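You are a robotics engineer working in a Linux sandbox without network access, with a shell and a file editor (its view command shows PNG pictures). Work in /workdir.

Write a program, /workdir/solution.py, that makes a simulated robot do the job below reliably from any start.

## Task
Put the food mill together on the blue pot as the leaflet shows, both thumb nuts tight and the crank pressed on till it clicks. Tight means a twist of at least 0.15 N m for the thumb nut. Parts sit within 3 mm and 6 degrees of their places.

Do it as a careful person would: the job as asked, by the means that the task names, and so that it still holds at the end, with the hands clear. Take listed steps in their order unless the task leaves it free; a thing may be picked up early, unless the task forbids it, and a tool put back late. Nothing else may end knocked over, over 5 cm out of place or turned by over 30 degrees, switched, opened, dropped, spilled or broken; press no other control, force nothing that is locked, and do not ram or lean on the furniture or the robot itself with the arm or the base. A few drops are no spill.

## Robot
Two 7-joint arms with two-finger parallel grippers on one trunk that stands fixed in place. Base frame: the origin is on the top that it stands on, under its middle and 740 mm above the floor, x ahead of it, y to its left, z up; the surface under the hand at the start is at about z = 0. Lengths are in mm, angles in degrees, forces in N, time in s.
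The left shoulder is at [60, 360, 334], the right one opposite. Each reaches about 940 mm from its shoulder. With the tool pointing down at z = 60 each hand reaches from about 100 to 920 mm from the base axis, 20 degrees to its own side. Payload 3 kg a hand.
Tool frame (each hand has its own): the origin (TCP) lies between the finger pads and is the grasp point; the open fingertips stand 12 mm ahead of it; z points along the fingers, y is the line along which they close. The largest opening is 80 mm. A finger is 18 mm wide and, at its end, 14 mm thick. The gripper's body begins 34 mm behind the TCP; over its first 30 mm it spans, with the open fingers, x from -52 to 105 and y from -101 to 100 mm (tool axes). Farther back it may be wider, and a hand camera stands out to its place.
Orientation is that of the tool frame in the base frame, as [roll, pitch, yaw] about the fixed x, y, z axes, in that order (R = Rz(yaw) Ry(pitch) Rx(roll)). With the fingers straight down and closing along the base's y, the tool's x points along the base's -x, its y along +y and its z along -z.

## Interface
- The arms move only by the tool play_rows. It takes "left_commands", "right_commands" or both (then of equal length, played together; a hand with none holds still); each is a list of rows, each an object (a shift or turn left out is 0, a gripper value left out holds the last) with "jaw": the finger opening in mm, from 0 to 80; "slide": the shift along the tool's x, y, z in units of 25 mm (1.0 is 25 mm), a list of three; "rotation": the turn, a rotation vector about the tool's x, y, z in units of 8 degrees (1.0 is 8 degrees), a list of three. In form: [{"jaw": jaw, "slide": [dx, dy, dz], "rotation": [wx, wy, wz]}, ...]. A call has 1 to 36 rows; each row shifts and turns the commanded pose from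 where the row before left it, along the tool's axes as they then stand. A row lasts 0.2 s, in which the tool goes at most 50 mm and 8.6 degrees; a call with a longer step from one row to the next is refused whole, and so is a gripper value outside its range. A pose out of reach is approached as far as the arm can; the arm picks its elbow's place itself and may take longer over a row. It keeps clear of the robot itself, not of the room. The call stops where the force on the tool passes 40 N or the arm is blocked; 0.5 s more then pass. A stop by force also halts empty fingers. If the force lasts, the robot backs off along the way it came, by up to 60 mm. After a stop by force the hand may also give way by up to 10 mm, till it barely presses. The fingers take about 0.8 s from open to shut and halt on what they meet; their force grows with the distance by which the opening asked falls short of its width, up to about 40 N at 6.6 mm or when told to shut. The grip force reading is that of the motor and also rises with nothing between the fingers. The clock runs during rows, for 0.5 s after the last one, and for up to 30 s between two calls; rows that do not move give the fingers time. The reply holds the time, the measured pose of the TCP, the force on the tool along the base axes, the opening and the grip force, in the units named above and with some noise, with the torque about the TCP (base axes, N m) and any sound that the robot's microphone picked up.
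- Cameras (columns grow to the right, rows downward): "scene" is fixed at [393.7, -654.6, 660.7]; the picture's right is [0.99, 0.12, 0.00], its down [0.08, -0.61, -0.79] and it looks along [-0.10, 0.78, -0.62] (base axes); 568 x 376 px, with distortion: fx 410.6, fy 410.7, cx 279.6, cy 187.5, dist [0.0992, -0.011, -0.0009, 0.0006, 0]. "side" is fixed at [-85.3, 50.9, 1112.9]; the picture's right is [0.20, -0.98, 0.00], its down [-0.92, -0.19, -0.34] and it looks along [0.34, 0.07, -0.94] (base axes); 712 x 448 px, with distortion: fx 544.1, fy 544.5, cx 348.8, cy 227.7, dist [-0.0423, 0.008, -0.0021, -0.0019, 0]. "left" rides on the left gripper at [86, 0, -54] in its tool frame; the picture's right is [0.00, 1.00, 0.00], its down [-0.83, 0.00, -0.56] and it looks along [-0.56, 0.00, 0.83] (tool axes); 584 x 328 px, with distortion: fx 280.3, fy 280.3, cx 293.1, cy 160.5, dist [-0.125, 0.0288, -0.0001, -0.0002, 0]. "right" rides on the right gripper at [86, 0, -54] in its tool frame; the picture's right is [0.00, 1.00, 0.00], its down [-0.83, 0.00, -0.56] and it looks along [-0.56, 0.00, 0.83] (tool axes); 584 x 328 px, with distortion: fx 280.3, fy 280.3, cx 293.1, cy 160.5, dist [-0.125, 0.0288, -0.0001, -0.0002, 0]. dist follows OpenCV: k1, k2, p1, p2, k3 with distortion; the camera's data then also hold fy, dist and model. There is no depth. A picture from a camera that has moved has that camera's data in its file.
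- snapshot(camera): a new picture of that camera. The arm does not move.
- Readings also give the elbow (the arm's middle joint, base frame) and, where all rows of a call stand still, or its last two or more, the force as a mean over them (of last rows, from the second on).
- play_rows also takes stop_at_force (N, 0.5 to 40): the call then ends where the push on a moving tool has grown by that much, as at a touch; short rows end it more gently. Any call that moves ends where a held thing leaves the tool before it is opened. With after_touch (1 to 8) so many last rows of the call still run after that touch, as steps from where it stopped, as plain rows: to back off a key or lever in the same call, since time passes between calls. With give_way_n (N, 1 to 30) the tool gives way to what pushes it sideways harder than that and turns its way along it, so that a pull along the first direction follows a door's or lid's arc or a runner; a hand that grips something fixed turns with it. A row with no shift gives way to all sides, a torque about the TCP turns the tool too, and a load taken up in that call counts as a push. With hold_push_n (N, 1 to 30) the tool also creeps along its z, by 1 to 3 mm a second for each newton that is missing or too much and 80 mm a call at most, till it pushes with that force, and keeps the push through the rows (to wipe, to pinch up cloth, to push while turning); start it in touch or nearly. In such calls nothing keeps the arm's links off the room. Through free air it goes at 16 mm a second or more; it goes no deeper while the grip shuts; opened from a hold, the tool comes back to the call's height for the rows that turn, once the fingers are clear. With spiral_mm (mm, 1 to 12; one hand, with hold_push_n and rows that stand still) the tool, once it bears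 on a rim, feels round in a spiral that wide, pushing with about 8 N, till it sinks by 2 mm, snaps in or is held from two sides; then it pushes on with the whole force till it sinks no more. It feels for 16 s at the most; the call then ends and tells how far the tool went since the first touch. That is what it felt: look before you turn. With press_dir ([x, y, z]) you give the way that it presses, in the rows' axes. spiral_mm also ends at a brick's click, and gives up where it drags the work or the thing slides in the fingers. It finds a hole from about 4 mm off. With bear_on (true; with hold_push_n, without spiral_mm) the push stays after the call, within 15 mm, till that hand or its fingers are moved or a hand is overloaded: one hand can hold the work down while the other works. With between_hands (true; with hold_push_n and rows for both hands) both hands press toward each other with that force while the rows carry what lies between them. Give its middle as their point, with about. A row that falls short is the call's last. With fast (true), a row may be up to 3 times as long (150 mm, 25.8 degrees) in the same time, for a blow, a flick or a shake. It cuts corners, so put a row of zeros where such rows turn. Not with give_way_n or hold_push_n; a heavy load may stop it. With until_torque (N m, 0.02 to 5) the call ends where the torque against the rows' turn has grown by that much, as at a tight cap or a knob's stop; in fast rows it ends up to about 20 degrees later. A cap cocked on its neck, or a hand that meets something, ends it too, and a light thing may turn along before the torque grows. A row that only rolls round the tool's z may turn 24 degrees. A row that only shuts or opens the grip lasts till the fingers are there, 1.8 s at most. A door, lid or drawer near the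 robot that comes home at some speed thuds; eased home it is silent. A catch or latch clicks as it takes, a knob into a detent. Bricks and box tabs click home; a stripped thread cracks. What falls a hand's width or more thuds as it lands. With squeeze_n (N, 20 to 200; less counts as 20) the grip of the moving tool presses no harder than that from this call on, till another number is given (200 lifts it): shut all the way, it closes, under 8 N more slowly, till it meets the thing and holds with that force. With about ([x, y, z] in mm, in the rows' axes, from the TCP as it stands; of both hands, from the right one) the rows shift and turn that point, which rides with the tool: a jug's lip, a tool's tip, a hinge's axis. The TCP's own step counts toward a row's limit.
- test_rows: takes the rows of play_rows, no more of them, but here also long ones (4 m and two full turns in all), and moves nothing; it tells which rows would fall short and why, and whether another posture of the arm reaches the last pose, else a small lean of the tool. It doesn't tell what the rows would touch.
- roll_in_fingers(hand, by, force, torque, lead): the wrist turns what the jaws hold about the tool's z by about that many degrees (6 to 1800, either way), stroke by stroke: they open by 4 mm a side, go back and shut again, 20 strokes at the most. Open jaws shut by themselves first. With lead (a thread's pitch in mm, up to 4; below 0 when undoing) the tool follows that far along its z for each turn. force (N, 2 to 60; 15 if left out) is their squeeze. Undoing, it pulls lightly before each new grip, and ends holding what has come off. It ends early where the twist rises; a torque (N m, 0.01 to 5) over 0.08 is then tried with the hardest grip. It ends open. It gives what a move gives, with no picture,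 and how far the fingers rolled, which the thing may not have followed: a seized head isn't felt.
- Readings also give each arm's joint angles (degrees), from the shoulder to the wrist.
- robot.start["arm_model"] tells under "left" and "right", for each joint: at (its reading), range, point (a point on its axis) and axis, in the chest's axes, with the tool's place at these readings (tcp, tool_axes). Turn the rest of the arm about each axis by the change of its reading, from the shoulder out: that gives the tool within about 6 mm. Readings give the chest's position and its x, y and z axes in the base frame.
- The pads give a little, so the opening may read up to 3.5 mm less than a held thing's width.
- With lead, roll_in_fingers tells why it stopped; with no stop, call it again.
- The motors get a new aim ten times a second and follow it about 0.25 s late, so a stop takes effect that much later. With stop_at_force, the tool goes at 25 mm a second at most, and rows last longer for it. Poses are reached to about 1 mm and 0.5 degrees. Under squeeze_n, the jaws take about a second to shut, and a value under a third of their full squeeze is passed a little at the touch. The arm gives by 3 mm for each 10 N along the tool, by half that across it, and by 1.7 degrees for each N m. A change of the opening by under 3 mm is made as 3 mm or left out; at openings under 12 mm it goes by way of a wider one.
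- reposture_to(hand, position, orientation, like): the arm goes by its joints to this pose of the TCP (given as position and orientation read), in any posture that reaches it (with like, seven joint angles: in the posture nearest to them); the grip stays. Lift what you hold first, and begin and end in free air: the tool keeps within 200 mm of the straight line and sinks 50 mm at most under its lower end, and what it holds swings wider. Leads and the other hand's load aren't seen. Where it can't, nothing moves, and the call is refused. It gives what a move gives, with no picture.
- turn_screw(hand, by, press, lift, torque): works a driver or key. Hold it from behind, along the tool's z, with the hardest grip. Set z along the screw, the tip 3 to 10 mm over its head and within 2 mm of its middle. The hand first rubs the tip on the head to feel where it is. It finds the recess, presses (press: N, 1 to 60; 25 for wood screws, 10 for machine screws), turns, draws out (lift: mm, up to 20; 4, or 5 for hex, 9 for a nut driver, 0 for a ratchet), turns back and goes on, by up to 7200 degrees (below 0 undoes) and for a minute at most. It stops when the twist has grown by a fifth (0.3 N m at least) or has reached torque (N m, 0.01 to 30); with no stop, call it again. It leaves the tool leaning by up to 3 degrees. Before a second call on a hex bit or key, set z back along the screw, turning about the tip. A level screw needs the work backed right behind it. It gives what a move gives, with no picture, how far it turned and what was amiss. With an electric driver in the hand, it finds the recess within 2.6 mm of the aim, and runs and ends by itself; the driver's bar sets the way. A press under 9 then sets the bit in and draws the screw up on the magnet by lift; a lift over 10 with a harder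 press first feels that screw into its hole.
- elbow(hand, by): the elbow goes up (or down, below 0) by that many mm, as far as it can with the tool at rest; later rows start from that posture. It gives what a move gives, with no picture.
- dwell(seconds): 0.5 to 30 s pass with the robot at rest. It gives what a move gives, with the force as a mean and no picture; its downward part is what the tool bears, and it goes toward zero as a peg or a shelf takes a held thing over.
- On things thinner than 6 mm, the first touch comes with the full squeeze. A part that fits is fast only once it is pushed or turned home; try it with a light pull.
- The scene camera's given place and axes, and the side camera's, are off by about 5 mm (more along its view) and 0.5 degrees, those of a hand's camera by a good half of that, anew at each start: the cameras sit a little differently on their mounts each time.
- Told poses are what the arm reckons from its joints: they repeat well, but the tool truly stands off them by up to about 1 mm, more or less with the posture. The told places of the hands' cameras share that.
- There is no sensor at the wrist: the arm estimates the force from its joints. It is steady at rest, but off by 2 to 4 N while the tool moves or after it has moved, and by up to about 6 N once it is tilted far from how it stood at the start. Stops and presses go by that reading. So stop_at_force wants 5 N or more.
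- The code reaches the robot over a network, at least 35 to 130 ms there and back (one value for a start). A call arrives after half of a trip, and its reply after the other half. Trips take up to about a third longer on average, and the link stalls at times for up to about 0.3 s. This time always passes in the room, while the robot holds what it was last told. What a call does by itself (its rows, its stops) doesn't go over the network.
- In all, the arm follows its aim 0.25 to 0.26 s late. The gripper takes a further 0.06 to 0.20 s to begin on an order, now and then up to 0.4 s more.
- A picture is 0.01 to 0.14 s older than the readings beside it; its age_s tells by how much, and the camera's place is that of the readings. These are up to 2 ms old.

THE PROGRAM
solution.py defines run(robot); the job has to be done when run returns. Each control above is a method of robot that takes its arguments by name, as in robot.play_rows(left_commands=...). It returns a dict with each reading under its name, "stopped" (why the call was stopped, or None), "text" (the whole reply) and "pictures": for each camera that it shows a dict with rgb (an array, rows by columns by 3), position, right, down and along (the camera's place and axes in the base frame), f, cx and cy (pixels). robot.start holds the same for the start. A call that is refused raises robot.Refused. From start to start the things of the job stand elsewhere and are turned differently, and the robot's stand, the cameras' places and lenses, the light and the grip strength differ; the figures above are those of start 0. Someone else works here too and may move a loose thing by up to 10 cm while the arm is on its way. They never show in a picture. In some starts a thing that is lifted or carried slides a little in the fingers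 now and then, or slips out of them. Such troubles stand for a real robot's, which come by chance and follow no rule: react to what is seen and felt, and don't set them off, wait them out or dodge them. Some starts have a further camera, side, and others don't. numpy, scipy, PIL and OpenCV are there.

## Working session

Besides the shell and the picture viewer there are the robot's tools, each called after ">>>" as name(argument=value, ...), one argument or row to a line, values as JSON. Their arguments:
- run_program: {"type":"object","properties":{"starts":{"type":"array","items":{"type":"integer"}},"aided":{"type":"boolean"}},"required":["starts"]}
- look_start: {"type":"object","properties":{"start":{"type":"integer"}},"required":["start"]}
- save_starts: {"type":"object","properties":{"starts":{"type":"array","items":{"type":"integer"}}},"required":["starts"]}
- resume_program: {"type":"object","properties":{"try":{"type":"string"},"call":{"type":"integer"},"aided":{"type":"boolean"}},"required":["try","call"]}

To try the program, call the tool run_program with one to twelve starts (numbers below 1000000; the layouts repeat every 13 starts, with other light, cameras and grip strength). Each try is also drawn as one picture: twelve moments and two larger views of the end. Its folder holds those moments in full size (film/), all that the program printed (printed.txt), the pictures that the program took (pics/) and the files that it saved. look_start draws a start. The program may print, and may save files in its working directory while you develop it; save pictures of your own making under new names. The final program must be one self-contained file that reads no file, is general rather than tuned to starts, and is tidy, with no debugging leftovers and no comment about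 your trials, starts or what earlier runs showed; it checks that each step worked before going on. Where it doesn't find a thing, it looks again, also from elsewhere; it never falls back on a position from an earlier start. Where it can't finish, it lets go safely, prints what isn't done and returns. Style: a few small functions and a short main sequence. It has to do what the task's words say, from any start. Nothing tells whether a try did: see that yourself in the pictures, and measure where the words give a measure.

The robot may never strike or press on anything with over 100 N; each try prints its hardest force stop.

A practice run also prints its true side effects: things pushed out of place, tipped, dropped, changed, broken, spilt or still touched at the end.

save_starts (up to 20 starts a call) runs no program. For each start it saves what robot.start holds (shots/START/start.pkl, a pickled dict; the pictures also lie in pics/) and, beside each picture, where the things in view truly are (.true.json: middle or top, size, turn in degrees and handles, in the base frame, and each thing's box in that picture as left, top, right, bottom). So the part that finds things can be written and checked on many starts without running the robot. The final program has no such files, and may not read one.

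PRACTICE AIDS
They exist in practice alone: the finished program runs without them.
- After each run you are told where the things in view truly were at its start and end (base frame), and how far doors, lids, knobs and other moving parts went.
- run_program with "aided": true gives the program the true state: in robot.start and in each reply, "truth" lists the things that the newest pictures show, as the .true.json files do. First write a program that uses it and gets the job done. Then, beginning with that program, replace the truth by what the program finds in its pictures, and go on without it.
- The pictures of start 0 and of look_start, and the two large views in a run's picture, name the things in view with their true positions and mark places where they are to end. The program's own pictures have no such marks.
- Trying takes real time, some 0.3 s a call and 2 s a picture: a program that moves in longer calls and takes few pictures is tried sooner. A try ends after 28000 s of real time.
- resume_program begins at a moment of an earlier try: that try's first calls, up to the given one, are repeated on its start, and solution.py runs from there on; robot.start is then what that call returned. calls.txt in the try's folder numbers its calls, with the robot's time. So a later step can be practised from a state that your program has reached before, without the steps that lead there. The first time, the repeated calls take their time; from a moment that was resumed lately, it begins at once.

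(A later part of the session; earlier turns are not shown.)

```bash
cd /workdir && for s in 2 3 4 11 12; do echo == $s; awk '/STEP [0-9]+ tighten/{f=1} /STEP [0-9]+ mount/{f=0} /centre_bowl/{f=1} f||/STEP (9|12) /' runs/036_start$s/log.txt | grep -v 'twist -\?0.0[0-5]' | cut -c1-230 | sed "s/'//g"; done
```

```text
== 2
[396 790s] STEP 8 tighten thumb nut [(bowl, 468.0, 2.0, 108.0, -5.0), ( pot, 468.0, 1.0, 45.0, 175.0)]
[405 811s]     fit#121 BOWL 0.77 d [ 0.2 -1.2 -0.2] [-0.1  0.2  0.6] at [467.5   1.2  59.8] tilt 0.2
[406 815s]   feel False left [-0.4  0.1 -0.5] F [-0.9, 0.9, -0.7]
[457 925s]   turn 48/48 twist 0.07 rest 0.06 3 [( nut, 370.0, 8.0, 155.0, 52.0), (bowl, 468.0, 0.0, 108.0, -5.0), ( pot, 468.0, 1.0, 45.0, 175.0)]
[577 1178s]   turn 45/48 twist 0.29 rest 0.08 4 [( nut, 371.0, 11.0, 151.0, -16.0), (bowl, 468.0, -1.0, 108.0, -7.0), ( pot, 468.0, 1.0, 45.0, 175.0)]
[579 1181s] STEP 9 mount thumb nut [(bowl, 468.0, -1.0, 108.0, -7.0), ( pot, 468.0, 1.0, 45.0, 175.0)]
[608 1230s] STEP 10 tighten thumb nut [(bowl, 467.0, -1.0, 108.0, -7.0), ( pot, 468.0, 1.0, 45.0, 175.0)]
[617 1250s]     fit#139 BOWL 0.74 d [-0.   0.2  0. ] [-0.   0.   0.3] at [468.1  -0.5  60. ] tilt 0.0
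[618 1254s]   feel False left [0.7 1.1 0.7] F [0.1, 2.1, 0.7]
[652 1330s]   turn 48/48 twist 0.07 rest -0.15 3 [( nut, 371.0, 12.0, 151.0, -16.0), ( nut, 565.0, -13.0, 156.0, -165.0), (bowl, 468.0, 0.0, 108.0, -7.0), ( pot, 468.0, 1.0, 45.0, 175.0)]
[655 1335s]   turn 48/48 twist 0.09 rest -0.22 3 [( nut, 371.0, 12.0, 151.0, -17.0), ( nut, 565.0, -13.0, 156.0, 146.0), (bowl, 468.0, 0.0, 108.0, -7.0), ( pot, 468.0, 1.0, 45.0, 175.0)]
[689 1409s]   turn 48/48 twist -0.09 rest 0.05 3 [( nut, 371.0, 12.0, 151.0, -17.0), ( nut, 565.0, -13.0, 155.0, 122.0), (bowl, 468.0, -1.0, 108.0, -8.0), ( pot, 468.0, 1.0, 45.0, 175.0)]
[801 1643s]   turn 33/48 twist 0.20 rest -0.21 4 [( nut, 371.0, 17.0, 151.0, -18.0), ( nut, 564.0, -14.0, 151.0, -80.0), (bowl, 468.0, 2.0, 108.0, -9.0), ( pot, 468.0, 1.0, 45.0, 175.0)]
[809 1651s]   turn 4/48 twist 0.23 rest -0.16 4 [( nut, 372.0, 22.0, 151.0, -20.0), ( nut, 564.0, -15.0, 151.0, -90.0), (bowl, 468.0, 3.0, 108.0, -11.0), ( pot, 468.0, 1.0, 45.0, 175.0)]
[811 1655s] STEP 11 centre_bowl [(bowl, 468.0, 3.0, 108.0, -11.0), ( pot, 468.0, 1.0, 45.0, 175.0)]
[815 1665s] plan bowl seat 3.1 left (r552 z125 s-9 l0) -> (r552 z125 s-9 l0)
[820 1676s]     fit#140 BOWL 0.64 d [-0.2  3.1  0.3] [-0.3  0.  -4.7] at [467.9   2.6  60.3] tilt 0.3
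[823 1679s]     fit#141 BOWL 0.61 d [ 0.1  0.2 -0. ] [-0.2 -0.   1.4] at [468.    2.8  60. ] tilt 0.2
[823 1679s]     fit#142 BOWL 0.63 d [ 0.  -0.1  0.1] [-0.3 -0.  -0. ] at [468.    2.8  60.1] tilt 0.3
[823 1679s]     fit#143 POT 0.65 d [-0.8 -1.2  2.2] [-1.3  0.1  0.6] at [467.9  -0.7   2.2] tilt 1.3
[824 1683s]   feel False left [0.2 0.1 0.8] F [-2.7, 0.1, 1.9]
[825 1684s]   shut 2.1
[826 1687s]   feel False left [ 0.  -0.9  0.1] F [-1.8, 0.3, 2.3]
[833 1696s]     fit#144 BOWL 0.65 d [-0.2  2.8  0.4] [-0.  -0.1 -1.7] at [466.5   3.8  60.4] tilt 0.1
[837 1700s]     fit#145 BOWL 0.62 d [-0.4 -0.9 -0.1] [-0.3  0.1  0. ] at [466.1   2.9  59.9] tilt 0.3
[837 1700s]     fit#146 BOWL 0.64 d [0.2 0.3 0.1] [-0.2  0.1  0. ] at [466.3   3.2  60.1] tilt 0.2
[837 1700s]     fit#147 POT 0.53 d [-0.8  1.7  1.2] [-1.   0.5 -0.8] at [467.1   0.9   1.2] tilt 1.1
[838 1703s]   feel False left [-0.6  0.4 -0.4] F [-3.8, 1.4, 0.8]
[839 1705s]   shut 2.1
[840 1706s]   feel False left [-0.2 -0.3  0.5] F [-2.9, -0.9, 2.8]
[847 1715s]     fit#148 BOWL 0.66 d [0.6 1.5 0.3] [-0.1 -0.  -1.3] at [466.5   3.2  60.3] tilt 0.1
[850 1718s]     fit#149 BOWL 0.61 d [-0.2 -0.3 -0.1] [-0.2 -0.1  0.8] at [466.4   2.9  59.9] tilt 0.2
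[850 1718s]     fit#150 BOWL 0.63 d [ 0.   0.  -0.1] [-0.2 -0.  -0.6] at [466.4   3.   59.9] tilt 0.2
[850 1718s]     fit#151 POT 0.54 d [ 0.5 -1.   1.7] [-1.6  0.2  0.1] at [467.6  -0.    1.7] tilt 1.6
[851 1721s]   feel False left [ 0.4 -0.1 -0.2] F [-2.0, 0.4, 0.5]
[852 1723s]   shut 2.1
[853 1723s]   feel False left [-0.1 -0.9  0.3] F [-1.8, -0.2, 1.9]
[855 1726s] STEP 12 mount crank [(bowl, 466.0, 3.0, 108.0, -6.0), ( pot, 468.0, 1.0, 45.0, 175.0)]
== 3
[214 414s] STEP 8 tighten thumb nut [(bowl, 623.0, 82.0, 108.0, -8.0), ( pot, 622.0, 82.0, 45.0, 172.0)]
[223 436s]     fit#113 BOWL 0.75 d [ 0.5 -0.2  0.4] [ 0.  -0.1 -0.4] at [623.9  82.7  60.4] tilt 0.1
[224 440s]   feel False left [ 0.6 -0.3 -0.5] F [0.8, 0.5, -1.1]
[242 476s]   turn 48/48 twist -0.06 rest -0.11 3 [( nut, 527.0, 97.0, 156.0, -106.0), (bowl, 624.0, 82.0, 108.0, -9.0), ( pot, 622.0, 82.0, 45.0, 172.0)]
[291 577s]   turn 48/48 twist -0.13 rest -0.03 3 [( nut, 526.0, 96.0, 155.0, 26.0), (bowl, 623.0, 82.0, 108.0, -8.0), ( pot, 622.0, 82.0, 45.0, 172.0)]
[312 615s]   turn 48/48 twist -0.09 rest 0.02 3 [( nut, 527.0, 96.0, 154.0, 162.0), (bowl, 624.0, 82.0, 108.0, -8.0), ( pot, 622.0, 82.0, 45.0, 172.0)]
[318 629s]   turn 48/48 twist 0.11 rest -0.07 3 [( nut, 526.0, 96.0, 154.0, 67.0), (bowl, 623.0, 82.0, 108.0, -8.0), ( pot, 622.0, 82.0, 45.0, 172.0)]
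[332 657s]   turn 48/48 twist 0.07 rest -0.02 3 [( nut, 527.0, 97.0, 154.0, -86.0), (bowl, 623.0, 82.0, 108.0, -9.0), ( pot, 622.0, 82.0, 45.0, 172.0)]
[335 663s]   turn 48/48 twist -0.10 rest -0.05 3 [( nut, 527.0, 97.0, 153.0, -134.0), (bowl, 624.0, 82.0, 108.0, -9.0), ( pot, 622.0, 82.0, 45.0, 172.0)]
[338 670s]   turn 48/48 twist 0.09 rest -0.16 3 [( nut, 528.0, 96.0, 153.0, 178.0), (bowl, 624.0, 81.0, 108.0, -8.0), ( pot, 622.0, 82.0, 45.0, 172.0)]
[341 675s]   turn 12/12 twist -0.07 rest 0.0 3 [( nut, 527.0, 96.0, 153.0, 166.0), (bowl, 624.0, 81.0, 108.0, -8.0), ( pot, 622.0, 82.0, 45.0, 172.0)]
[373 743s]   turn 48/48 twist 0.07 rest -0.12 3 [( nut, 528.0, 98.0, 152.0, 152.0), (bowl, 624.0, 82.0, 108.0, -10.0), ( pot, 622.0, 82.0, 45.0, 172.0)]
[408 816s]   turn 38/48 twist 0.14 rest -0.08 4 [( nut, 526.0, 96.0, 151.0, 92.0), (bowl, 623.0, 81.0, 108.0, -9.0), ( pot, 622.0, 82.0, 45.0, 172.0)]
[412 820s]   turn 7/12 twist 0.09 rest -0.03 4 [( nut, 526.0, 97.0, 151.0, 85.0), (bowl, 623.0, 80.0, 108.0, -10.0), ( pot, 622.0, 82.0, 45.0, 172.0)]
[416 824s]   turn 10/12 twist 0.31 rest -0.01 4 [( nut, 525.0, 98.0, 151.0, 76.0), (bowl, 622.0, 80.0, 108.0, -11.0), ( pot, 622.0, 82.0, 45.0, 172.0)]
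[418 828s] STEP 9 mount thumb nut [(bowl, 622.0, 80.0, 108.0, -11.0), ( pot, 622.0, 82.0, 45.0, 172.0)]
[448 885s] STEP 10 tighten thumb nut [(bowl, 622.0, 80.0, 108.0, -11.0), ( pot, 622.0, 82.0, 45.0, 172.0)]
[457 907s]     fit#131 BOWL 0.81 d [-0.  -1.  -0.1] [-0.  0.  0.] at [622.1  80.   59.9] tilt 0.0
[458 910s]   feel False left [ 0.6 -0.3  0.6] F [1.8, -1.2, 3.0]
[487 976s]   turn 48/48 twist 0.08 rest 0.02 3 [( nut, 527.0, 100.0, 151.0, 75.0), ( nut, 719.0, 61.0, 156.0, -138.0), (bowl, 623.0, 81.0, 108.0, -11.0), ( pot, 622.0, 82.0, 45.0, 172.0)]
[490 984s]   turn 48/48 twist 0.09 rest 0.01 3 [( nut, 527.0, 100.0, 151.0, 75.0), ( nut, 719.0, 61.0, 156.0, 173.0), (bowl, 623.0, 81.0, 108.0, -12.0), ( pot, 622.0, 82.0, 45.0, 172.0)]
[555 1103s]   turn 10/48 twist 0.06 rest 0.17 4 [( nut, 527.0, 105.0, 151.0, 74.0), ( nut, 718.0, 62.0, 154.0, -124.0), (bowl, 623.0, 84.0, 108.0, -13.0), ( pot, 622.0, 82.0, 45.0, 172.0)]
[566 1128s]   turn 48/48 twist 0.09 rest 0.11 3 [( nut, 527.0, 106.0, 151.0, 74.0), ( nut, 718.0, 62.0, 154.0, 92.0), (bowl, 622.0, 84.0, 108.0, -13.0), ( pot, 622.0, 82.0, 45.0, 172.0)]
[594 1178s]   turn 48/48 twist 0.14 rest 0.13 3 [( nut, 527.0, 106.0, 151.0, 74.0), ( nut, 718.0, 63.0, 153.0, -172.0), (bowl, 622.0, 84.0, 108.0, -13.0), ( pot, 622.0, 82.0, 45.0, 172.0)]
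[615 1218s]   turn 48/48 twist 0.15 rest 0.04 3 [( nut, 527.0, 105.0, 151.0, 74.0), ( nut, 718.0, 61.0, 152.0, -25.0), (bowl, 622.0, 83.0, 108.0, -13.0), ( pot, 622.0, 82.0, 45.0, 172.0)]
[663 1308s]   turn 40/48 twist 0.15 rest 0.17 4 [( nut, 527.0, 108.0, 151.0, 73.0), ( nut, 717.0, 60.0, 151.0, -160.0), (bowl, 622.0, 84.0, 108.0, -14.0), ( pot, 622.0, 82.0, 45.0, 172.0)]
[667 1312s]   turn 7/12 twist 0.26 rest 0.13 4 [( nut, 528.0, 110.0, 151.0, 72.0), ( nut, 717.0, 59.0, 151.0, -168.0), (bowl, 622.0, 84.0, 108.0, -15.0), ( pot, 622.0, 82.0, 45.0, 172.0)]
[669 1317s] STEP 11 centre_bowl [(bowl, 622.0, 84.0, 108.0, -15.0), ( pot, 622.0, 82.0, 45.0, 172.0)]
[673 1328s] plan bowl seat 2.8 left (r606 z125 s-192 l0) -> (r606 z125 s-192 l0)
[678 1339s]     fit#132 BOWL 0.66 d [0.9 4.2 0.3] [-0.3 -0.1 -4.4] at [623.   84.2  60.3] tilt 0.3
[682 1343s]     fit#133 BOWL 0.59 d [ 0.2  0.8 -0.3] [-0.3 -0.3 -0.3] at [623.2  84.9  59.7] tilt 0.4
[682 1343s]     fit#134 BOWL 0.62 d [-0.2 -0.3  0. ] [-0.3 -0.1  0.6] at [623.   84.6  60. ] tilt 0.3
[682 1343s]     fit#135 POT 0.67 d [-2.   2.7  1.6] [ 1.6 -0.4  0.6] at [622.5  84.7   1.6] tilt 1.6
[683 1346s]   feel False left [ 0.7 -0.4  0.8] F [-0.1, -1.0, 2.5]
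[684 1348s]   shut 2.0
[685 1351s]   feel False left [-0.4  0.9  0.1] F [1.4, -2.4, 4.4]
[692 1360s]     fit#136 BOWL 0.66 d [-0.1 -2.4  0.7] [-0.4 -0.1 -1.6] at [623.1  81.   60.7] tilt 0.4
[696 1363s]     fit#137 BOWL 0.60 d [-0.6  1.2  0.1] [-0.  -0.1  0.7] at [622.5  82.2  60.1] tilt 0.1
[696 1363s]     fit#138 BOWL 0.62 d [ 0.1 -0.2  0.2] [-0.1 -0.1 -0.2] at [622.6  81.9  60.2] tilt 0.1
[696 1363s]     fit#139 POT 0.56 d [-0.1 -0.3  1.4] [ 1.4 -0.2 -1.4] at [622.4  84.4   1.4] tilt 1.4
[696 1363s] STEP 12 mount crank [(bowl, 622.0, 81.0, 108.0, -8.0), ( pot, 622.0, 82.0, 45.0, 172.0)]
== 4
[281 532s] STEP 8 tighten thumb nut [(bowl, 543.0, 149.0, 108.0, 106.0), ( pot, 543.0, 151.0, 45.0, 105.0)]
[290 553s]     fit#115 BOWL 0.70 d [ 0.2  0.1 -0.4] [-0.   0.1 -0.1] at [543.3 148.5  59.6] tilt 0.1
[291 557s]   feel False left [-0.4  0.6  0.9] F [0.1, -0.5, 0.2]
[404 790s]   turn 48/48 twist -0.06 rest 0.28 3 [( nut, 570.0, 55.0, 153.0, 70.0), (bowl, 544.0, 149.0, 108.0, 105.0), ( pot, 543.0, 151.0, 45.0, 105.0)]
[463 908s]   turn 48/48 twist 0.17 rest 0.07 4 [( nut, 569.0, 55.0, 151.0, 58.0), (bowl, 544.0, 150.0, 108.0, 105.0), ( pot, 543.0, 151.0, 45.0, 105.0)]
[467 913s]   turn 14/12 twist 0.29 rest 0.08 4 [( nut, 567.0, 56.0, 151.0, 46.0), (bowl, 546.0, 151.0, 108.0, 103.0), ( pot, 543.0, 151.0, 45.0, 105.0)]
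[469 917s] STEP 9 mount thumb nut [(bowl, 546.0, 151.0, 108.0, 103.0), ( pot, 543.0, 151.0, 45.0, 105.0)]
[498 968s] STEP 10 tighten thumb nut [(bowl, 545.0, 151.0, 108.0, 103.0), ( pot, 543.0, 151.0, 45.0, 105.0)]
[507 990s]     fit#133 BOWL 0.73 d [-1.   1.9  0.3] [ 0.   0.1 -0.1] at [545.1 151.7  60.3] tilt 0.1
[508 993s]   feel False left [ 0.4 -0.3 -1.4] F [1.0, 1.4, 0.4]
[692 1352s]   turn 48/48 twist -0.08 rest -0.02 3 [( nut, 523.0, 247.0, 151.0, 47.0), ( nut, 565.0, 56.0, 151.0, 46.0), (bowl, 544.0, 151.0, 108.0, 102.0), ( pot, 543.0, 151.0, 45.0, 105.0)]
[696 1358s]   turn 51/48 twist 0.16 rest -0.01 4 [( nut, 524.0, 248.0, 151.0, -3.0), ( nut, 563.0, 56.0, 151.0, 45.0), (bowl, 543.0, 152.0, 108.0, 101.0), ( pot, 543.0, 151.0, 45.0, 105.0)]
[700 1363s]   turn 6/12 twist 0.20 rest -0.04 4 [( nut, 524.0, 247.0, 151.0, -8.0), ( nut, 557.0, 54.0, 151.0, 43.0), (bowl, 541.0, 151.0, 108.0, 99.0), ( pot, 543.0, 151.0, 45.0, 105.0)]
[702 1366s] STEP 11 centre_bowl [(bowl, 541.0, 151.0, 108.0, 99.0), ( pot, 543.0, 151.0, 45.0, 105.0)]
[706 1374s] plan bowl seat 3.0 left (r559 z125 s-27 l0) -> (r559 z125 s-27 l0)
[711 1384s]     fit#134 BOWL 0.71 d [-4.8 -0.5  0.9] [-0.1 -0.1 -3.4] at [540.3 151.2  60.9] tilt 0.1
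[713 1387s]     fit#135 BOWL 0.66 d [ 0.4 -0.2  0.6] [-0.1 -0.  -0.1] at [540.6 151.   60.6] tilt 0.1
[713 1387s]     fit#136 BOWL 0.69 d [-0.2 -0.1  0.6] [-0.2 -0.1 -0. ] at [540.5 150.9  60.6] tilt 0.2
[713 1387s]     fit#137 POT 0.60 d [-0.5 -0.7  0.6] [-1.   0.1 -0.3] at [542.9 148.7   0.6] tilt 1.0
[714 1390s]   feel False left [0.6 0.6 0.5] F [2.1, 0.5, -1.5]
[715 1392s]   shut 2.1
[716 1394s]   feel False left [-0.   0.3 -0.3] F [0.5, -1.2, -1.9]
[723 1403s]     fit#138 BOWL 0.76 d [1.8 0.2 0.5] [-0.1  0.1  0.7] at [543.3 149.4  60.5] tilt 0.1
[727 1407s]     fit#139 BOWL 0.64 d [0.6 0.6 0.3] [-0.1 -0.   0.1] at [543.8 150.   60.3] tilt 0.1
[727 1407s]     fit#140 BOWL 0.68 d [-0.2 -0.4  0.3] [-0.2  0.   0. ] at [543.6 149.5  60.3] tilt 0.2
[727 1407s]     fit#141 POT 0.61 d [0.  0.2 0.8] [-1.1  0.1  0.2] at [542.9 148.9   0.8] tilt 1.1
[727 1407s] STEP 12 mount crank [(bowl, 544.0, 149.0, 108.0, 105.0), ( pot, 543.0, 151.0, 45.0, 105.0)]
== 11
[254 492s] STEP 8 tighten thumb nut [(bowl, 280.0, 173.0, 108.0, -75.0), ( pot, 281.0, 173.0, 45.0, -76.0)]
[263 514s]     fit#127 BOWL 0.79 d [0.2 0.3 0.3] [0.8 0.  0.2] at [279.9 173.1  60.3] tilt 0.8
[264 517s]   feel False left [-0.1  0.6  0.2] F [-0.2, 1.4, 0.9]
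[435 877s]   turn 48/48 twist 0.08 rest -0.09 3 [( nut, 254.0, 266.0, 151.0, 23.0), (bowl, 279.0, 172.0, 108.0, -76.0), ( pot, 281.0, 173.0, 45.0, -76.0)]
[439 882s]   turn 11/48 twist 0.25 rest -0.1 4 [( nut, 256.0, 266.0, 151.0, 13.0), (bowl, 279.0, 171.0, 108.0, -76.0), ( pot, 281.0, 173.0, 45.0, -76.0)]
[441 886s] STEP 9 mount thumb nut [(bowl, 279.0, 171.0, 108.0, -76.0), ( pot, 281.0, 173.0, 45.0, -76.0)]
[528 1062s] STEP 10 tighten thumb nut [(bowl, 280.0, 171.0, 108.0, -76.0), ( pot, 281.0, 173.0, 45.0, -76.0)]
[537 1083s]     fit#147 BOWL 0.70 d [0.5 0.1 0.4] [-0.1  0.  -0. ] at [279.9 170.5  60.4] tilt 0.1
[538 1088s]   feel False left [ 0.1 -0.7  0. ] F [-1.9, 1.6, 0.7]
[693 1412s]   turn 48/48 twist 0.07 rest -0.12 3 [( nut, 302.0, 75.0, 152.0, -12.0), ( nut, 260.0, 267.0, 151.0, 11.0), (bowl, 281.0, 171.0, 108.0, -78.0), ( pot, 281.0, 173.0, 45.0, -76.0)]
[714 1452s]   turn 27/48 twist 0.13 rest -0.14 4 [( nut, 302.0, 76.0, 151.0, 110.0), ( nut, 266.0, 269.0, 151.0, 10.0), (bowl, 284.0, 173.0, 108.0, -79.0), ( pot, 281.0, 173.0, 45.0, -76.0)]
[718 1457s]   turn 6/12 twist 0.10 rest -0.08 4 [( nut, 302.0, 76.0, 151.0, 105.0), ( nut, 266.0, 269.0, 151.0, 9.0), (bowl, 284.0, 173.0, 108.0, -80.0), ( pot, 281.0, 172.0, 45.0, -76.0)]
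[722 1461s]   turn 5/12 twist 0.21 rest -0.2 4 [( nut, 300.0, 76.0, 151.0, 104.0), ( nut, 268.0, 269.0, 151.0, 9.0), (bowl, 284.0, 173.0, 108.0, -80.0), ( pot, 281.0, 172.0, 45.0, -76.0)]
[726 1466s]   turn 5/12 twist 0.17 rest -0.13 4 [( nut, 299.0, 76.0, 151.0, 103.0), ( nut, 268.0, 270.0, 151.0, 8.0), (bowl, 284.0, 173.0, 108.0, -81.0), ( pot, 281.0, 173.0, 45.0, -76.0)]
[728 1470s] STEP 11 centre_bowl [(bowl, 284.0, 173.0, 108.0, -81.0), ( pot, 281.0, 173.0, 45.0, -76.0)]
[732 1479s] plan bowl seat 3.3 right (r582 z125 s9 l0) -> (r582 z125 s9 l0)
[737 1491s]     fit#148 BOWL 0.68 d [4.1 1.9 0.2] [ 0.  -0.  -4.6] at [284.  172.3  60.2] tilt 0.0
[739 1493s]     fit#149 BOWL 0.64 d [-0.5  0.1 -0. ] [ 0.1  0.  -0.1] at [283.5 172.5  60. ] tilt 0.1
[739 1493s]     fit#150 BOWL 0.67 d [ 0.2 -0.   0. ] [ 0.1 -0.   0. ] at [283.7 172.5  60. ] tilt 0.1
[739 1493s]     fit#151 POT 0.62 d [2.7 1.1 0.4] [0.1 0.3 1.1] at [281.9 171.4   0.4] tilt 0.3
[740 1497s]   feel False left [-0.8  0.2 -0.7] F [-1.7, 4.5, -0.1]
[741 1498s]   shut 1.9
[742 1501s]   feel False left [-0.7 -0.1  0.1] F [0.9, 4.6, 2.4]
[749 1510s]     fit#152 BOWL 0.69 d [ 1.3 -0.   0.5] [ 0.2  0.1 -0.6] at [283.3 172.8  60.5] tilt 0.2
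[753 1514s]     fit#153 BOWL 0.65 d [ 0.2 -0.2  0.1] [ 0.2 -0.1  0.1] at [283.5 172.6  60.1] tilt 0.3
[753 1514s]     fit#154 BOWL 0.66 d [-0.1  0.2  0.2] [ 0.3 -0.  -0. ] at [283.4 172.7  60.2] tilt 0.3
[753 1514s]     fit#155 POT 0.61 d [-0.1  0.2  0.4] [0.3 0.  0. ] at [281.8 171.6   0.4] tilt 0.3
[754 1518s]   feel False left [-0.4 -1.4 -0.7] F [-1.1, 3.9, 0.9]
[755 1520s]   shut 1.9
[756 1520s]   feel False left [-1.1 -0.5 -0.3] F [1.6, 4.5, 1.2]
[763 1530s]     fit#156 BOWL 0.69 d [ 0.9 -0.   0.2] [ 0.2 -0.2 -1.1] at [282.5 172.5  60.2] tilt 0.3
[767 1534s]     fit#157 BOWL 0.64 d [ 0.2  0.  -0.4] [ 0.1 -0.1  0.3] at [282.6 172.5  59.6] tilt 0.1
[767 1534s]     fit#158 BOWL 0.65 d [-0.2  0.2 -0.4] [ 0.2 -0.   0. ] at [282.5 172.7  59.6] tilt 0.2
[767 1534s]     fit#159 POT 0.62 d [ 0.3 -0.  -0.7] [ 0.2 -0.1  0.3] at [282.  171.6  -0.7] tilt 0.2
[768 1538s]   feel False left [-0.9 -0.3 -0.7] F [-1.5, 3.1, 1.8]
[769 1539s]   shut 1.9
[770 1540s]   feel False left [-1.1 -0.4 -0.3] F [-1.4, 4.4, 2.1]
[772 1542s] STEP 12 mount crank [(bowl, 284.0, 173.0, 108.0, -76.0), ( pot, 282.0, 173.0, 45.0, -76.0)]
== 12
[273 544s] STEP 8 tighten thumb nut [(bowl, 266.0, 188.0, 108.0, -90.0), ( pot, 266.0, 187.0, 45.0, -90.0)]
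[282 566s]     fit#116 BOWL 0.89 d [0.3 0.5 0.1] [-0.2 -0.2 -0.2] at [266.7 188.8  60.1] tilt 0.3
[283 570s]   feel False left [-0.5  0.9 -0.5] F [-0.8, 0.5, 1.2]
[304 613s]   turn 48/48 twist -0.10 rest -0.04 3 [( nut, 268.0, 287.0, 156.0, 22.0), (bowl, 267.0, 189.0, 108.0, -90.0), ( pot, 266.0, 187.0, 45.0, -90.0)]
[307 619s]   turn 48/48 twist -0.08 rest -0.01 3 [( nut, 268.0, 287.0, 156.0, -26.0), (bowl, 267.0, 189.0, 108.0, -91.0), ( pot, 266.0, 187.0, 45.0, -90.0)]
[322 653s]   turn 48/48 twist -0.08 rest -0.07 3 [( nut, 265.0, 287.0, 156.0, 154.0), (bowl, 265.0, 189.0, 108.0, -90.0), ( pot, 266.0, 187.0, 45.0, -90.0)]
[455 942s]   turn 48/48 twist 0.07 rest -0.16 3 [( nut, 266.0, 286.0, 151.0, -73.0), (bowl, 265.0, 188.0, 108.0, -91.0), ( pot, 266.0, 187.0, 45.0, -90.0)]
[459 946s]   turn 6/48 twist 0.06 rest 0.03 4 [( nut, 267.0, 286.0, 151.0, -79.0), (bowl, 265.0, 188.0, 108.0, -91.0), ( pot, 266.0, 187.0, 45.0, -90.0)]
[463 950s]   turn 11/48 twist 0.24 rest 0.06 4 [( nut, 268.0, 285.0, 151.0, -90.0), (bowl, 263.0, 188.0, 108.0, -93.0), ( pot, 266.0, 187.0, 45.0, -90.0)]
[465 954s] STEP 9 mount thumb nut [(bowl, 263.0, 188.0, 108.0, -93.0), ( pot, 266.0, 187.0, 45.0, -90.0)]
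[495 1009s] STEP 10 tighten thumb nut [(bowl, 263.0, 187.0, 108.0, -93.0), ( pot, 266.0, 187.0, 45.0, -90.0)]
[504 1032s]     fit#134 BOWL 0.72 d [-0.2 -0.   0.2] [-0.   0.2  0.1] at [262.4 187.7  60.2] tilt 0.2
[505 1035s]   feel False left [-0.6 -0.6  0.6] F [-1.8, 1.5, 2.8]
[579 1190s]   turn 48/48 twist 0.07 rest -0.16 3 [( nut, 271.0, 285.0, 151.0, -91.0), ( nut, 257.0, 90.0, 155.0, 36.0), (bowl, 264.0, 187.0, 108.0, -94.0), ( pot, 266.0, 187.0, 45.0, -90.0)]
[639 1314s]   turn 36/39 twist -0.10 rest -0.03 3 [( nut, 271.0, 285.0, 151.0, -91.0), ( nut, 258.0, 89.0, 153.0, 59.0), (bowl, 264.0, 187.0, 108.0, -94.0), ( pot, 266.0, 187.0, 45.0, -90.0)]
[653 1347s]   turn 48/48 twist -0.07 rest -0.09 3 [( nut, 272.0, 285.0, 151.0, -91.0), ( nut, 257.0, 89.0, 152.0, -130.0), (bowl, 265.0, 187.0, 108.0, -94.0), ( pot, 266.0, 187.0, 45.0, -90.0)]
[689 1420s]   turn 34/48 twist 0.22 rest -0.02 4 [( nut, 279.0, 284.0, 151.0, -94.0), ( nut, 256.0, 90.0, 151.0, -172.0), (bowl, 268.0, 187.0, 108.0, -97.0), ( pot, 266.0, 187.0, 45.0, -90.0)]
[691 1424s] STEP 11 centre_bowl [(bowl, 268.0, 187.0, 108.0, -97.0), ( pot, 266.0, 187.0, 45.0, -90.0)]
[695 1433s] plan bowl seat 3.6 left (r347 z125 s92 l0) -> (r347 z125 s92 l0)
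[700 1444s]     fit#135 BOWL 0.65 d [ 4.1 -1.2  0.5] [-0.1  0.3 -3.5] at [266.5 186.5  60.5] tilt 0.3
[703 1447s]     fit#136 BOWL 0.60 d [0.5 0.3 0.8] [0.1 0.3 0. ] at [267.  186.7  60.8] tilt 0.3
[703 1447s]     fit#137 BOWL 0.63 d [-0.2 -0.1  0.7] [0.  0.3 0. ] at [266.8 186.6  60.7] tilt 0.3
[703 1447s]     fit#138 POT 0.60 d [-0.3 -1.4  0.9] [ 1.6  0.6 -0.1] at [264.8 189.6   0.9] tilt 1.7
[704 1451s]   feel False left [ 0.4 -0.7  0.9] F [1.2, 2.1, -1.7]
[705 1453s]   shut 2.0
[706 1456s]   feel False left [-0.6  0.5 -0.1] F [1.3, -1.1, 0.7]
[713 1465s]     fit#139 BOWL 0.71 d [0.8 0.4 0.2] [-0.   0.4 -0.8] at [265.9 189.   60.2] tilt 0.4
[716 1468s]     fit#140 BOWL 0.62 d [1.  0.2 0.3] [0.  0.3 0. ] at [266.9 189.2  60.3] tilt 0.3
[716 1468s]     fit#141 BOWL 0.64 d [-0.3 -0.1  0.3] [ 0.   0.3 -0.1] at [266.6 189.1  60.3] tilt 0.3
[716 1468s]     fit#142 POT 0.60 d [ 0.2 -3.8  1.4] [0.2 0.4 1.1] at [265.  185.7   1.4] tilt 0.5
[717 1472s]   feel False left [ 0.6 -0.   0.5] F [1.6, 1.6, -1.9]
[718 1473s]   shut 2.0
[719 1474s]   feel False left [-0.8 -1.2 -0.2] F [0.0, 3.5, -1.7]
[726 1484s]     fit#143 BOWL 0.70 d [ 1.5 -0.8  0.3] [-0.1  0.2 -1.1] at [267.1 187.4  60.3] tilt 0.2
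[730 1488s]     fit#144 BOWL 0.62 d [ 0.3 -0.   0.2] [0.1 0.2 0.1] at [267.3 187.4  60.2] tilt 0.3
[730 1488s]     fit#145 BOWL 0.66 d [-0.1  0.1  0.2] [0.1 0.3 0. ] at [267.2 187.5  60.2] tilt 0.3
[730 1488s]     fit#146 POT 0.62 d [0.2 0.  0.9] [0.1 0.3 0.4] at [265.2 185.7   0.9] tilt 0.3
[731 1492s]   feel False left [0.5 0.5 0.1] F [0.3, 0.1, -1.6]
[732 1493s]   shut 2.0
[733 1494s]   feel False left [-0.8 -1.  -0.4] F [1.3, 1.8, 1.3]
[735 1497s] STEP 12 mount crank [(bowl, 268.0, 188.0, 108.0, -90.0), ( pot, 266.0, 187.0, 45.0, -89.0)]
```

```bash
cd /workdir && cut -c1-170 runs/036_start8/log.txt | grep -v 'search [LPBDCS]'; sed -n 1,30p runs/036_start2/log.txt | cut -c1-170
```

```text
[0 0s] STEP 1 make_room []
[35 51s]     fit#0 OPEN_JAWS* 0.68 d [ 0.6 -0.4  4. ] [-0.  0.  0.] at [ 0.6 -0.4  4. ] tilt 0.1
[55 77s]     fit#1 OPEN_JAWS* 0.69 d [ 2.1  1.1 -0.8] [-0.2 -0.   0.2] at [ 2.1  1.1 -0.8] tilt 0.2
[55 77s]   search NUT [ 470.8 -189.4   -0.5] yaw 0 tilt 0
[55 77s]   search NUT [ 527.1 -532.3   -0.3] yaw -0 tilt 0
[55 77s] plan thumb nut shift 8.8 left (r686 z19 s53 l15) -> (r610 z19 s41 l15)
[60 118s]     fit#2 NUT 0.68 d [-0.  -1.2  0.3] [ 0.1  0.1 -0. ] at [ 470.7 -190.6    0.3] tilt 0.1
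[62 120s]     fit#3 NUT 0.00 d [0. 0. 0.] [0. 0. 0.] at [ 470.7 -190.6    0. ] tilt 0.0
[62 120s] Setback: the thumb nut isn't where it was
[111 194s]   search NUT [ 471.3 -189.8   -0.4] yaw -0 tilt 0
[111 194s]   search NUT [ 526.8 -532.1   -2.1] yaw -0 tilt 0
[111 194s] plan thumb nut shift 9.0 left (r686 z19 s73 l15) -> (r610 z19 s61 l15)
[116 234s]     fit#4 NUT 0.66 d [-0.4 -0.9 -0.1] [ 0.   0.1 -0. ] at [ 470.9 -190.6   -0.1] tilt 0.1
[120 238s]     fit#5 NUT 0.34 d [-0.2  0.7  0. ] [-0. -0.  0.] at [ 470.6 -189.9    0. ] tilt 0.0
[120 238s] Setback: the thumb nut isn't where it was
[169 309s]   search NUT [ 470.9 -189.5   -0.3] yaw -0 tilt 0
[169 309s]   search NUT [ 526.9 -531.8   -1.2] yaw -0 tilt 0
[169 309s] plan thumb nut shift 9.1 left (r686 z19 s43 l15) -> (r610 z19 s31 l15)
[174 350s]     fit#6 NUT 0.70 d [-0.  -0.5  0.1] [ 0.   0.  -0.1] at [ 470.9 -190.     0.1] tilt 0.1
[178 354s]     fit#7 NUT 0.32 d [-0.3 -0.7 -0. ] [ 0. -0. -0.] at [ 470.5 -190.7   -0. ] tilt 0.0
[178 354s] Setback: the thumb nut isn't where it was
[227 430s]   search NUT [ 526.7 -531.6   -1.4] yaw -0 tilt 0
[227 430s]   search NUT [ 470.9 -189.3    0.1] yaw 0 tilt 0
[227 430s] plan thumb nut shift 8.9 left (r686 z19 s53 l15) -> (r610 z19 s41 l15)
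[232 470s]     fit#8 NUT 0.70 d [ 0.1 -1.3  0.6] [ 0.1  0.  -0.1] at [ 471.  -190.6    0.6] tilt 0.1
[236 474s]     fit#9 NUT 0.45 d [2.9 3.3 0.2] [-0.  0.  0.] at [ 474.  -187.3    0.2] tilt 0.0
[236 474s]     fit#10 NUT 0.69 d [-2.9 -3.2  0.5] [ 0.1  0.  -0.1] at [ 471.  -190.5    0.5] tilt 0.1
[237 477s]   feel False left [ 0.1 -0.4 -0.1] F [0.5, -0.9, 0.7]
[238 478s]   shut 25.0
[241 482s]     fit#11 NUT* 0.62 d [-0.6 -0.1 -0.6] [0.  1.3 0. ] at [519.1 -40.1  48.9] tilt 1.5
[241 482s]     fit#12 NUT* 0.62 d [-0.3 -0.1 -0.9] [0.  1.2 0. ] at [519.4 -40.1  48.6] tilt 1.4
[241 482s]     fit#13 NUT* 0.62 d [-0.3 -0.1 -0.9] [0.  1.3 0. ] at [519.4 -40.1  48.6] tilt 1.5
[242 488s]   feel False left [-0.3  0.5 -1.2] F [-1.6, -0.8, -0.2]
[248 501s] STEP 2 mount bowl [('bowl', 360.0, 116.0, 48.0, -8.0), (' pot', 357.0, -197.0, 45.0, -1.0)]
[248 501s] plan bowl seat 2.8 left (r425 z66 s-34 l0) -> (r627 z126 s-1 l0)
[253 512s]     fit#14 BOWL 0.71 d [ 0.4 -1.8 -0.2] [-0.1 -0.   0.2] at [360.1 115.6  -0.2] tilt 0.1
[257 516s]     fit#15 BOWL 0.69 d [-0.2  0.3 -0.3] [-0.1  0.  -0.1] at [359.9 115.9  -0.3] tilt 0.1
[257 516s]     fit#16 BOWL 0.69 d [ 0.1 -0.1 -0.3] [-0.2 -0.   0. ] at [360.  115.8  -0.3] tilt 0.2
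[258 519s]   feel False left [ 0.7 -0.1  1.5] F [-0.2, 1.1, -1.2]
[259 520s]   shut 2.0
[262 526s]     fit#17 BOWL* 0.60 d [ 1.7  0.9 -3.7] [ 1.5 -1.4  0.9] at [ 358.4 -194.9  193.1] tilt 1.8
[262 526s]     fit#18 BOWL* 0.60 d [ 1.6  0.8 -3.7] [ 1.5 -1.4  0.8] at [ 358.4 -194.9  193. ] tilt 1.8
[262 526s]     fit#19 BOWL* 0.60 d [ 1.6  0.8 -3.7] [ 1.5 -1.4  0.9] at [ 358.3 -195.   193. ] tilt 1.8
[262 526s]     fit#20 POT 0.74 d [-0.1 -1.7 -0. ] [-0.2  0.7 -0.4] at [ 356.4 -198.3   -0. ] tilt 0.7
[264 529s]     fit#21 BOWL* 0.56 d [ 1.7  1.  -3.7] [ 1.5 -1.5  0.9] at [ 357.5 -198.9  102.6] tilt 0.1
[264 529s]     fit#22 BOWL* 0.57 d [ 1.8  0.9 -3.7] [ 1.5 -1.5  0.9] at [ 357.5 -198.9  102.6] tilt 0.1
[264 529s]     fit#23 BOWL* 0.57 d [ 1.7  0.9 -3.8] [ 1.5 -1.5  0.9] at [ 357.5 -198.9  102.6] tilt 0.1
[264 529s]     fit#24 POT 0.68 d [ 0.2 -1.1  0.5] [-0.8  0.1  0.3] at [ 356.6 -199.4    0.5] tilt 0.9
[266 535s]   feel False left [ 0.   0.2 -1.3] F [0.2, -0.9, -3.5]
[267 535s]     fit#25 BOWL* 0.58 d [ 1.9  1.  -3.6] [ 1.5 -1.5  1. ] at [ 357.  -198.4   60.1] tilt 0.3
[267 535s]     fit#26 BOWL* 0.59 d [ 1.9  1.  -3.6] [ 1.5 -1.5  1. ] at [ 357.  -198.4   60.1] tilt 0.3
[267 535s]     fit#27 BOWL* 0.59 d [ 1.9  1.  -3.7] [ 1.5 -1.5  1. ] at [ 357.  -198.4   60. ] tilt 0.3
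[267 535s]     fit#28 POT 0.55 d [-0.  -0.6  0.4] [-1.3  0.4  0.1] at [ 356.6 -200.     0.4] tilt 1.3
[270 538s]     fit#29 POT 0.60 d [-0.5 -0.6 -2.1] [-0.8  0.9  0.5] at [ 356.1 -200.6   -2.1] tilt 1.2
[270 538s]     fit#30 BOWL 0.67 d [0.9 0.9 1.6] [-0.  -0.   0.3] at [ 357.9 -198.8   59.5] tilt 0.0
[270 538s] STEP 3 mount sieve disc [('bowl', 358.0, -199.0, 108.0, 0.0), (' pot', 357.0, -197.0, 45.0, -1.0)]
[274 549s] plan sieve disc seat 7.3 left (r667 z24 s-112 l-7) -> (r633 z84 s-98 l-7)
[279 563s]     fit#31 DISC 0.83 d [-0.9 -0.7 -0.3] [-0.2 -0.3  0.1] at [ 193.7 -294.2   -0.3] tilt 0.4
[283 566s]     fit#32 DISC 0.77 d [ 0.7 -0.3  0.1] [ 0.1  0.1 -0.6] at [ 194.4 -294.6    0.1] tilt 0.1
[283 566s]     fit#33 DISC 0.80 d [-0.1  0.1  0. ] [0.  0.1 0.5] at [ 194.3 -294.5    0. ] tilt 0.1
[284 570s]   feel False left [ -0.8  -0.6 -11.1] F [1.3, 1.5, 0.1]
[285 572s]   feel False left [ -0.8  -0.6 -11.2] F [1.4, 1.5, 0.1]
[286 573s]   shut 0.0
[286 573s] Setback: the fingers missed the sieve disc
[286 573s] END real 843 cpu 229
[286 573s] QUIT (debug limit)
[0 0s] STEP 1 make_room []
[36 52s]     fit#0 OPEN_JAWS* 0.74 d [-2.8  0.4  1.4] [ 0. -0. -0.] at [-2.8  0.4  1.4] tilt 0.0
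[56 80s]     fit#1 OPEN_JAWS* 0.69 d [-2.2  0.7  4.8] [-0.1 -0.1  0. ] at [-2.2  0.7  4.8] tilt 0.1
[56 80s]   search LEAFLET [184.9 -27.1   2.1] yaw 87 tilt 1
[56 80s]   search POT [468.3   0.1   1.2] yaw 175 tilt 0
[56 80s]   search BOWL [ 575.9 -337.3    0.6] yaw 115 tilt 0
[56 80s]   search DISC [625.1 221.7   0. ] yaw 0 tilt 1
[56 80s]   search BAR [340.2 283.6   9.7] yaw 97 tilt 0
[56 80s]   search CRANK [635.   65.4  10. ] yaw -102 tilt 91
[56 80s]   search PADDLE [396.5 463.6  -1.1] yaw -5 tilt 1
[56 80s]   search NUT [517.8 209.2  -1.2] yaw -0 tilt 0
[56 80s]   search NUT [337.4  47.3  -0.5] yaw -0 tilt 0
[56 80s]   search SPACER [692.1 324.5   0.6] yaw 0 tilt 0
[56 80s] plan thumb nut shift 13.7 left (r418 z18 s-152 l22) -> (r672 z19 s-95 l22)
[59 118s] Setback: there is no free way for the left hand
[106 190s]   search LEAFLET [183.9 -27.6   2.3] yaw 87 tilt 1
[106 190s]   search POT [468.   -0.    1.4] yaw 175 tilt 1
[106 190s]   search BOWL [ 576.1 -337.6    0.5] yaw 115 tilt 0
[106 190s]   search DISC [624.8 221.7   0.6] yaw 0 tilt 0
[106 190s]   search BAR [340.7 281.9  14.3] yaw 97 tilt 0
[106 190s]   search CRANK [634.9  65.4  10.3] yaw -102 tilt 91
[106 190s]   search PADDLE [396.8 463.1  -0.9] yaw -6 tilt 1
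[106 190s]   search NUT [337.4  47.7  -0.3] yaw 0 tilt 0
[106 190s]   search NUT [517.7 209.4  -0.7] yaw 0 tilt 0
[106 190s]   search SPACER [691.5 324.3  -0. ] yaw 0 tilt 0
[106 190s] plan thumb nut shift 13.9 left (r418 z19 s-152 l22) -> (r672 z19 s-95 l22)
[109 228s] Setback: there is no free way for the left hand
[156 298s]   search LEAFLET [185.5 -27.5  -0. ] yaw 87 tilt 0
[156 298s]   search POT [468.9   0.5   0.9] yaw 175 tilt 1
[156 298s]   search BOWL [ 576.5 -337.4    1.3] yaw 115 tilt 0
```

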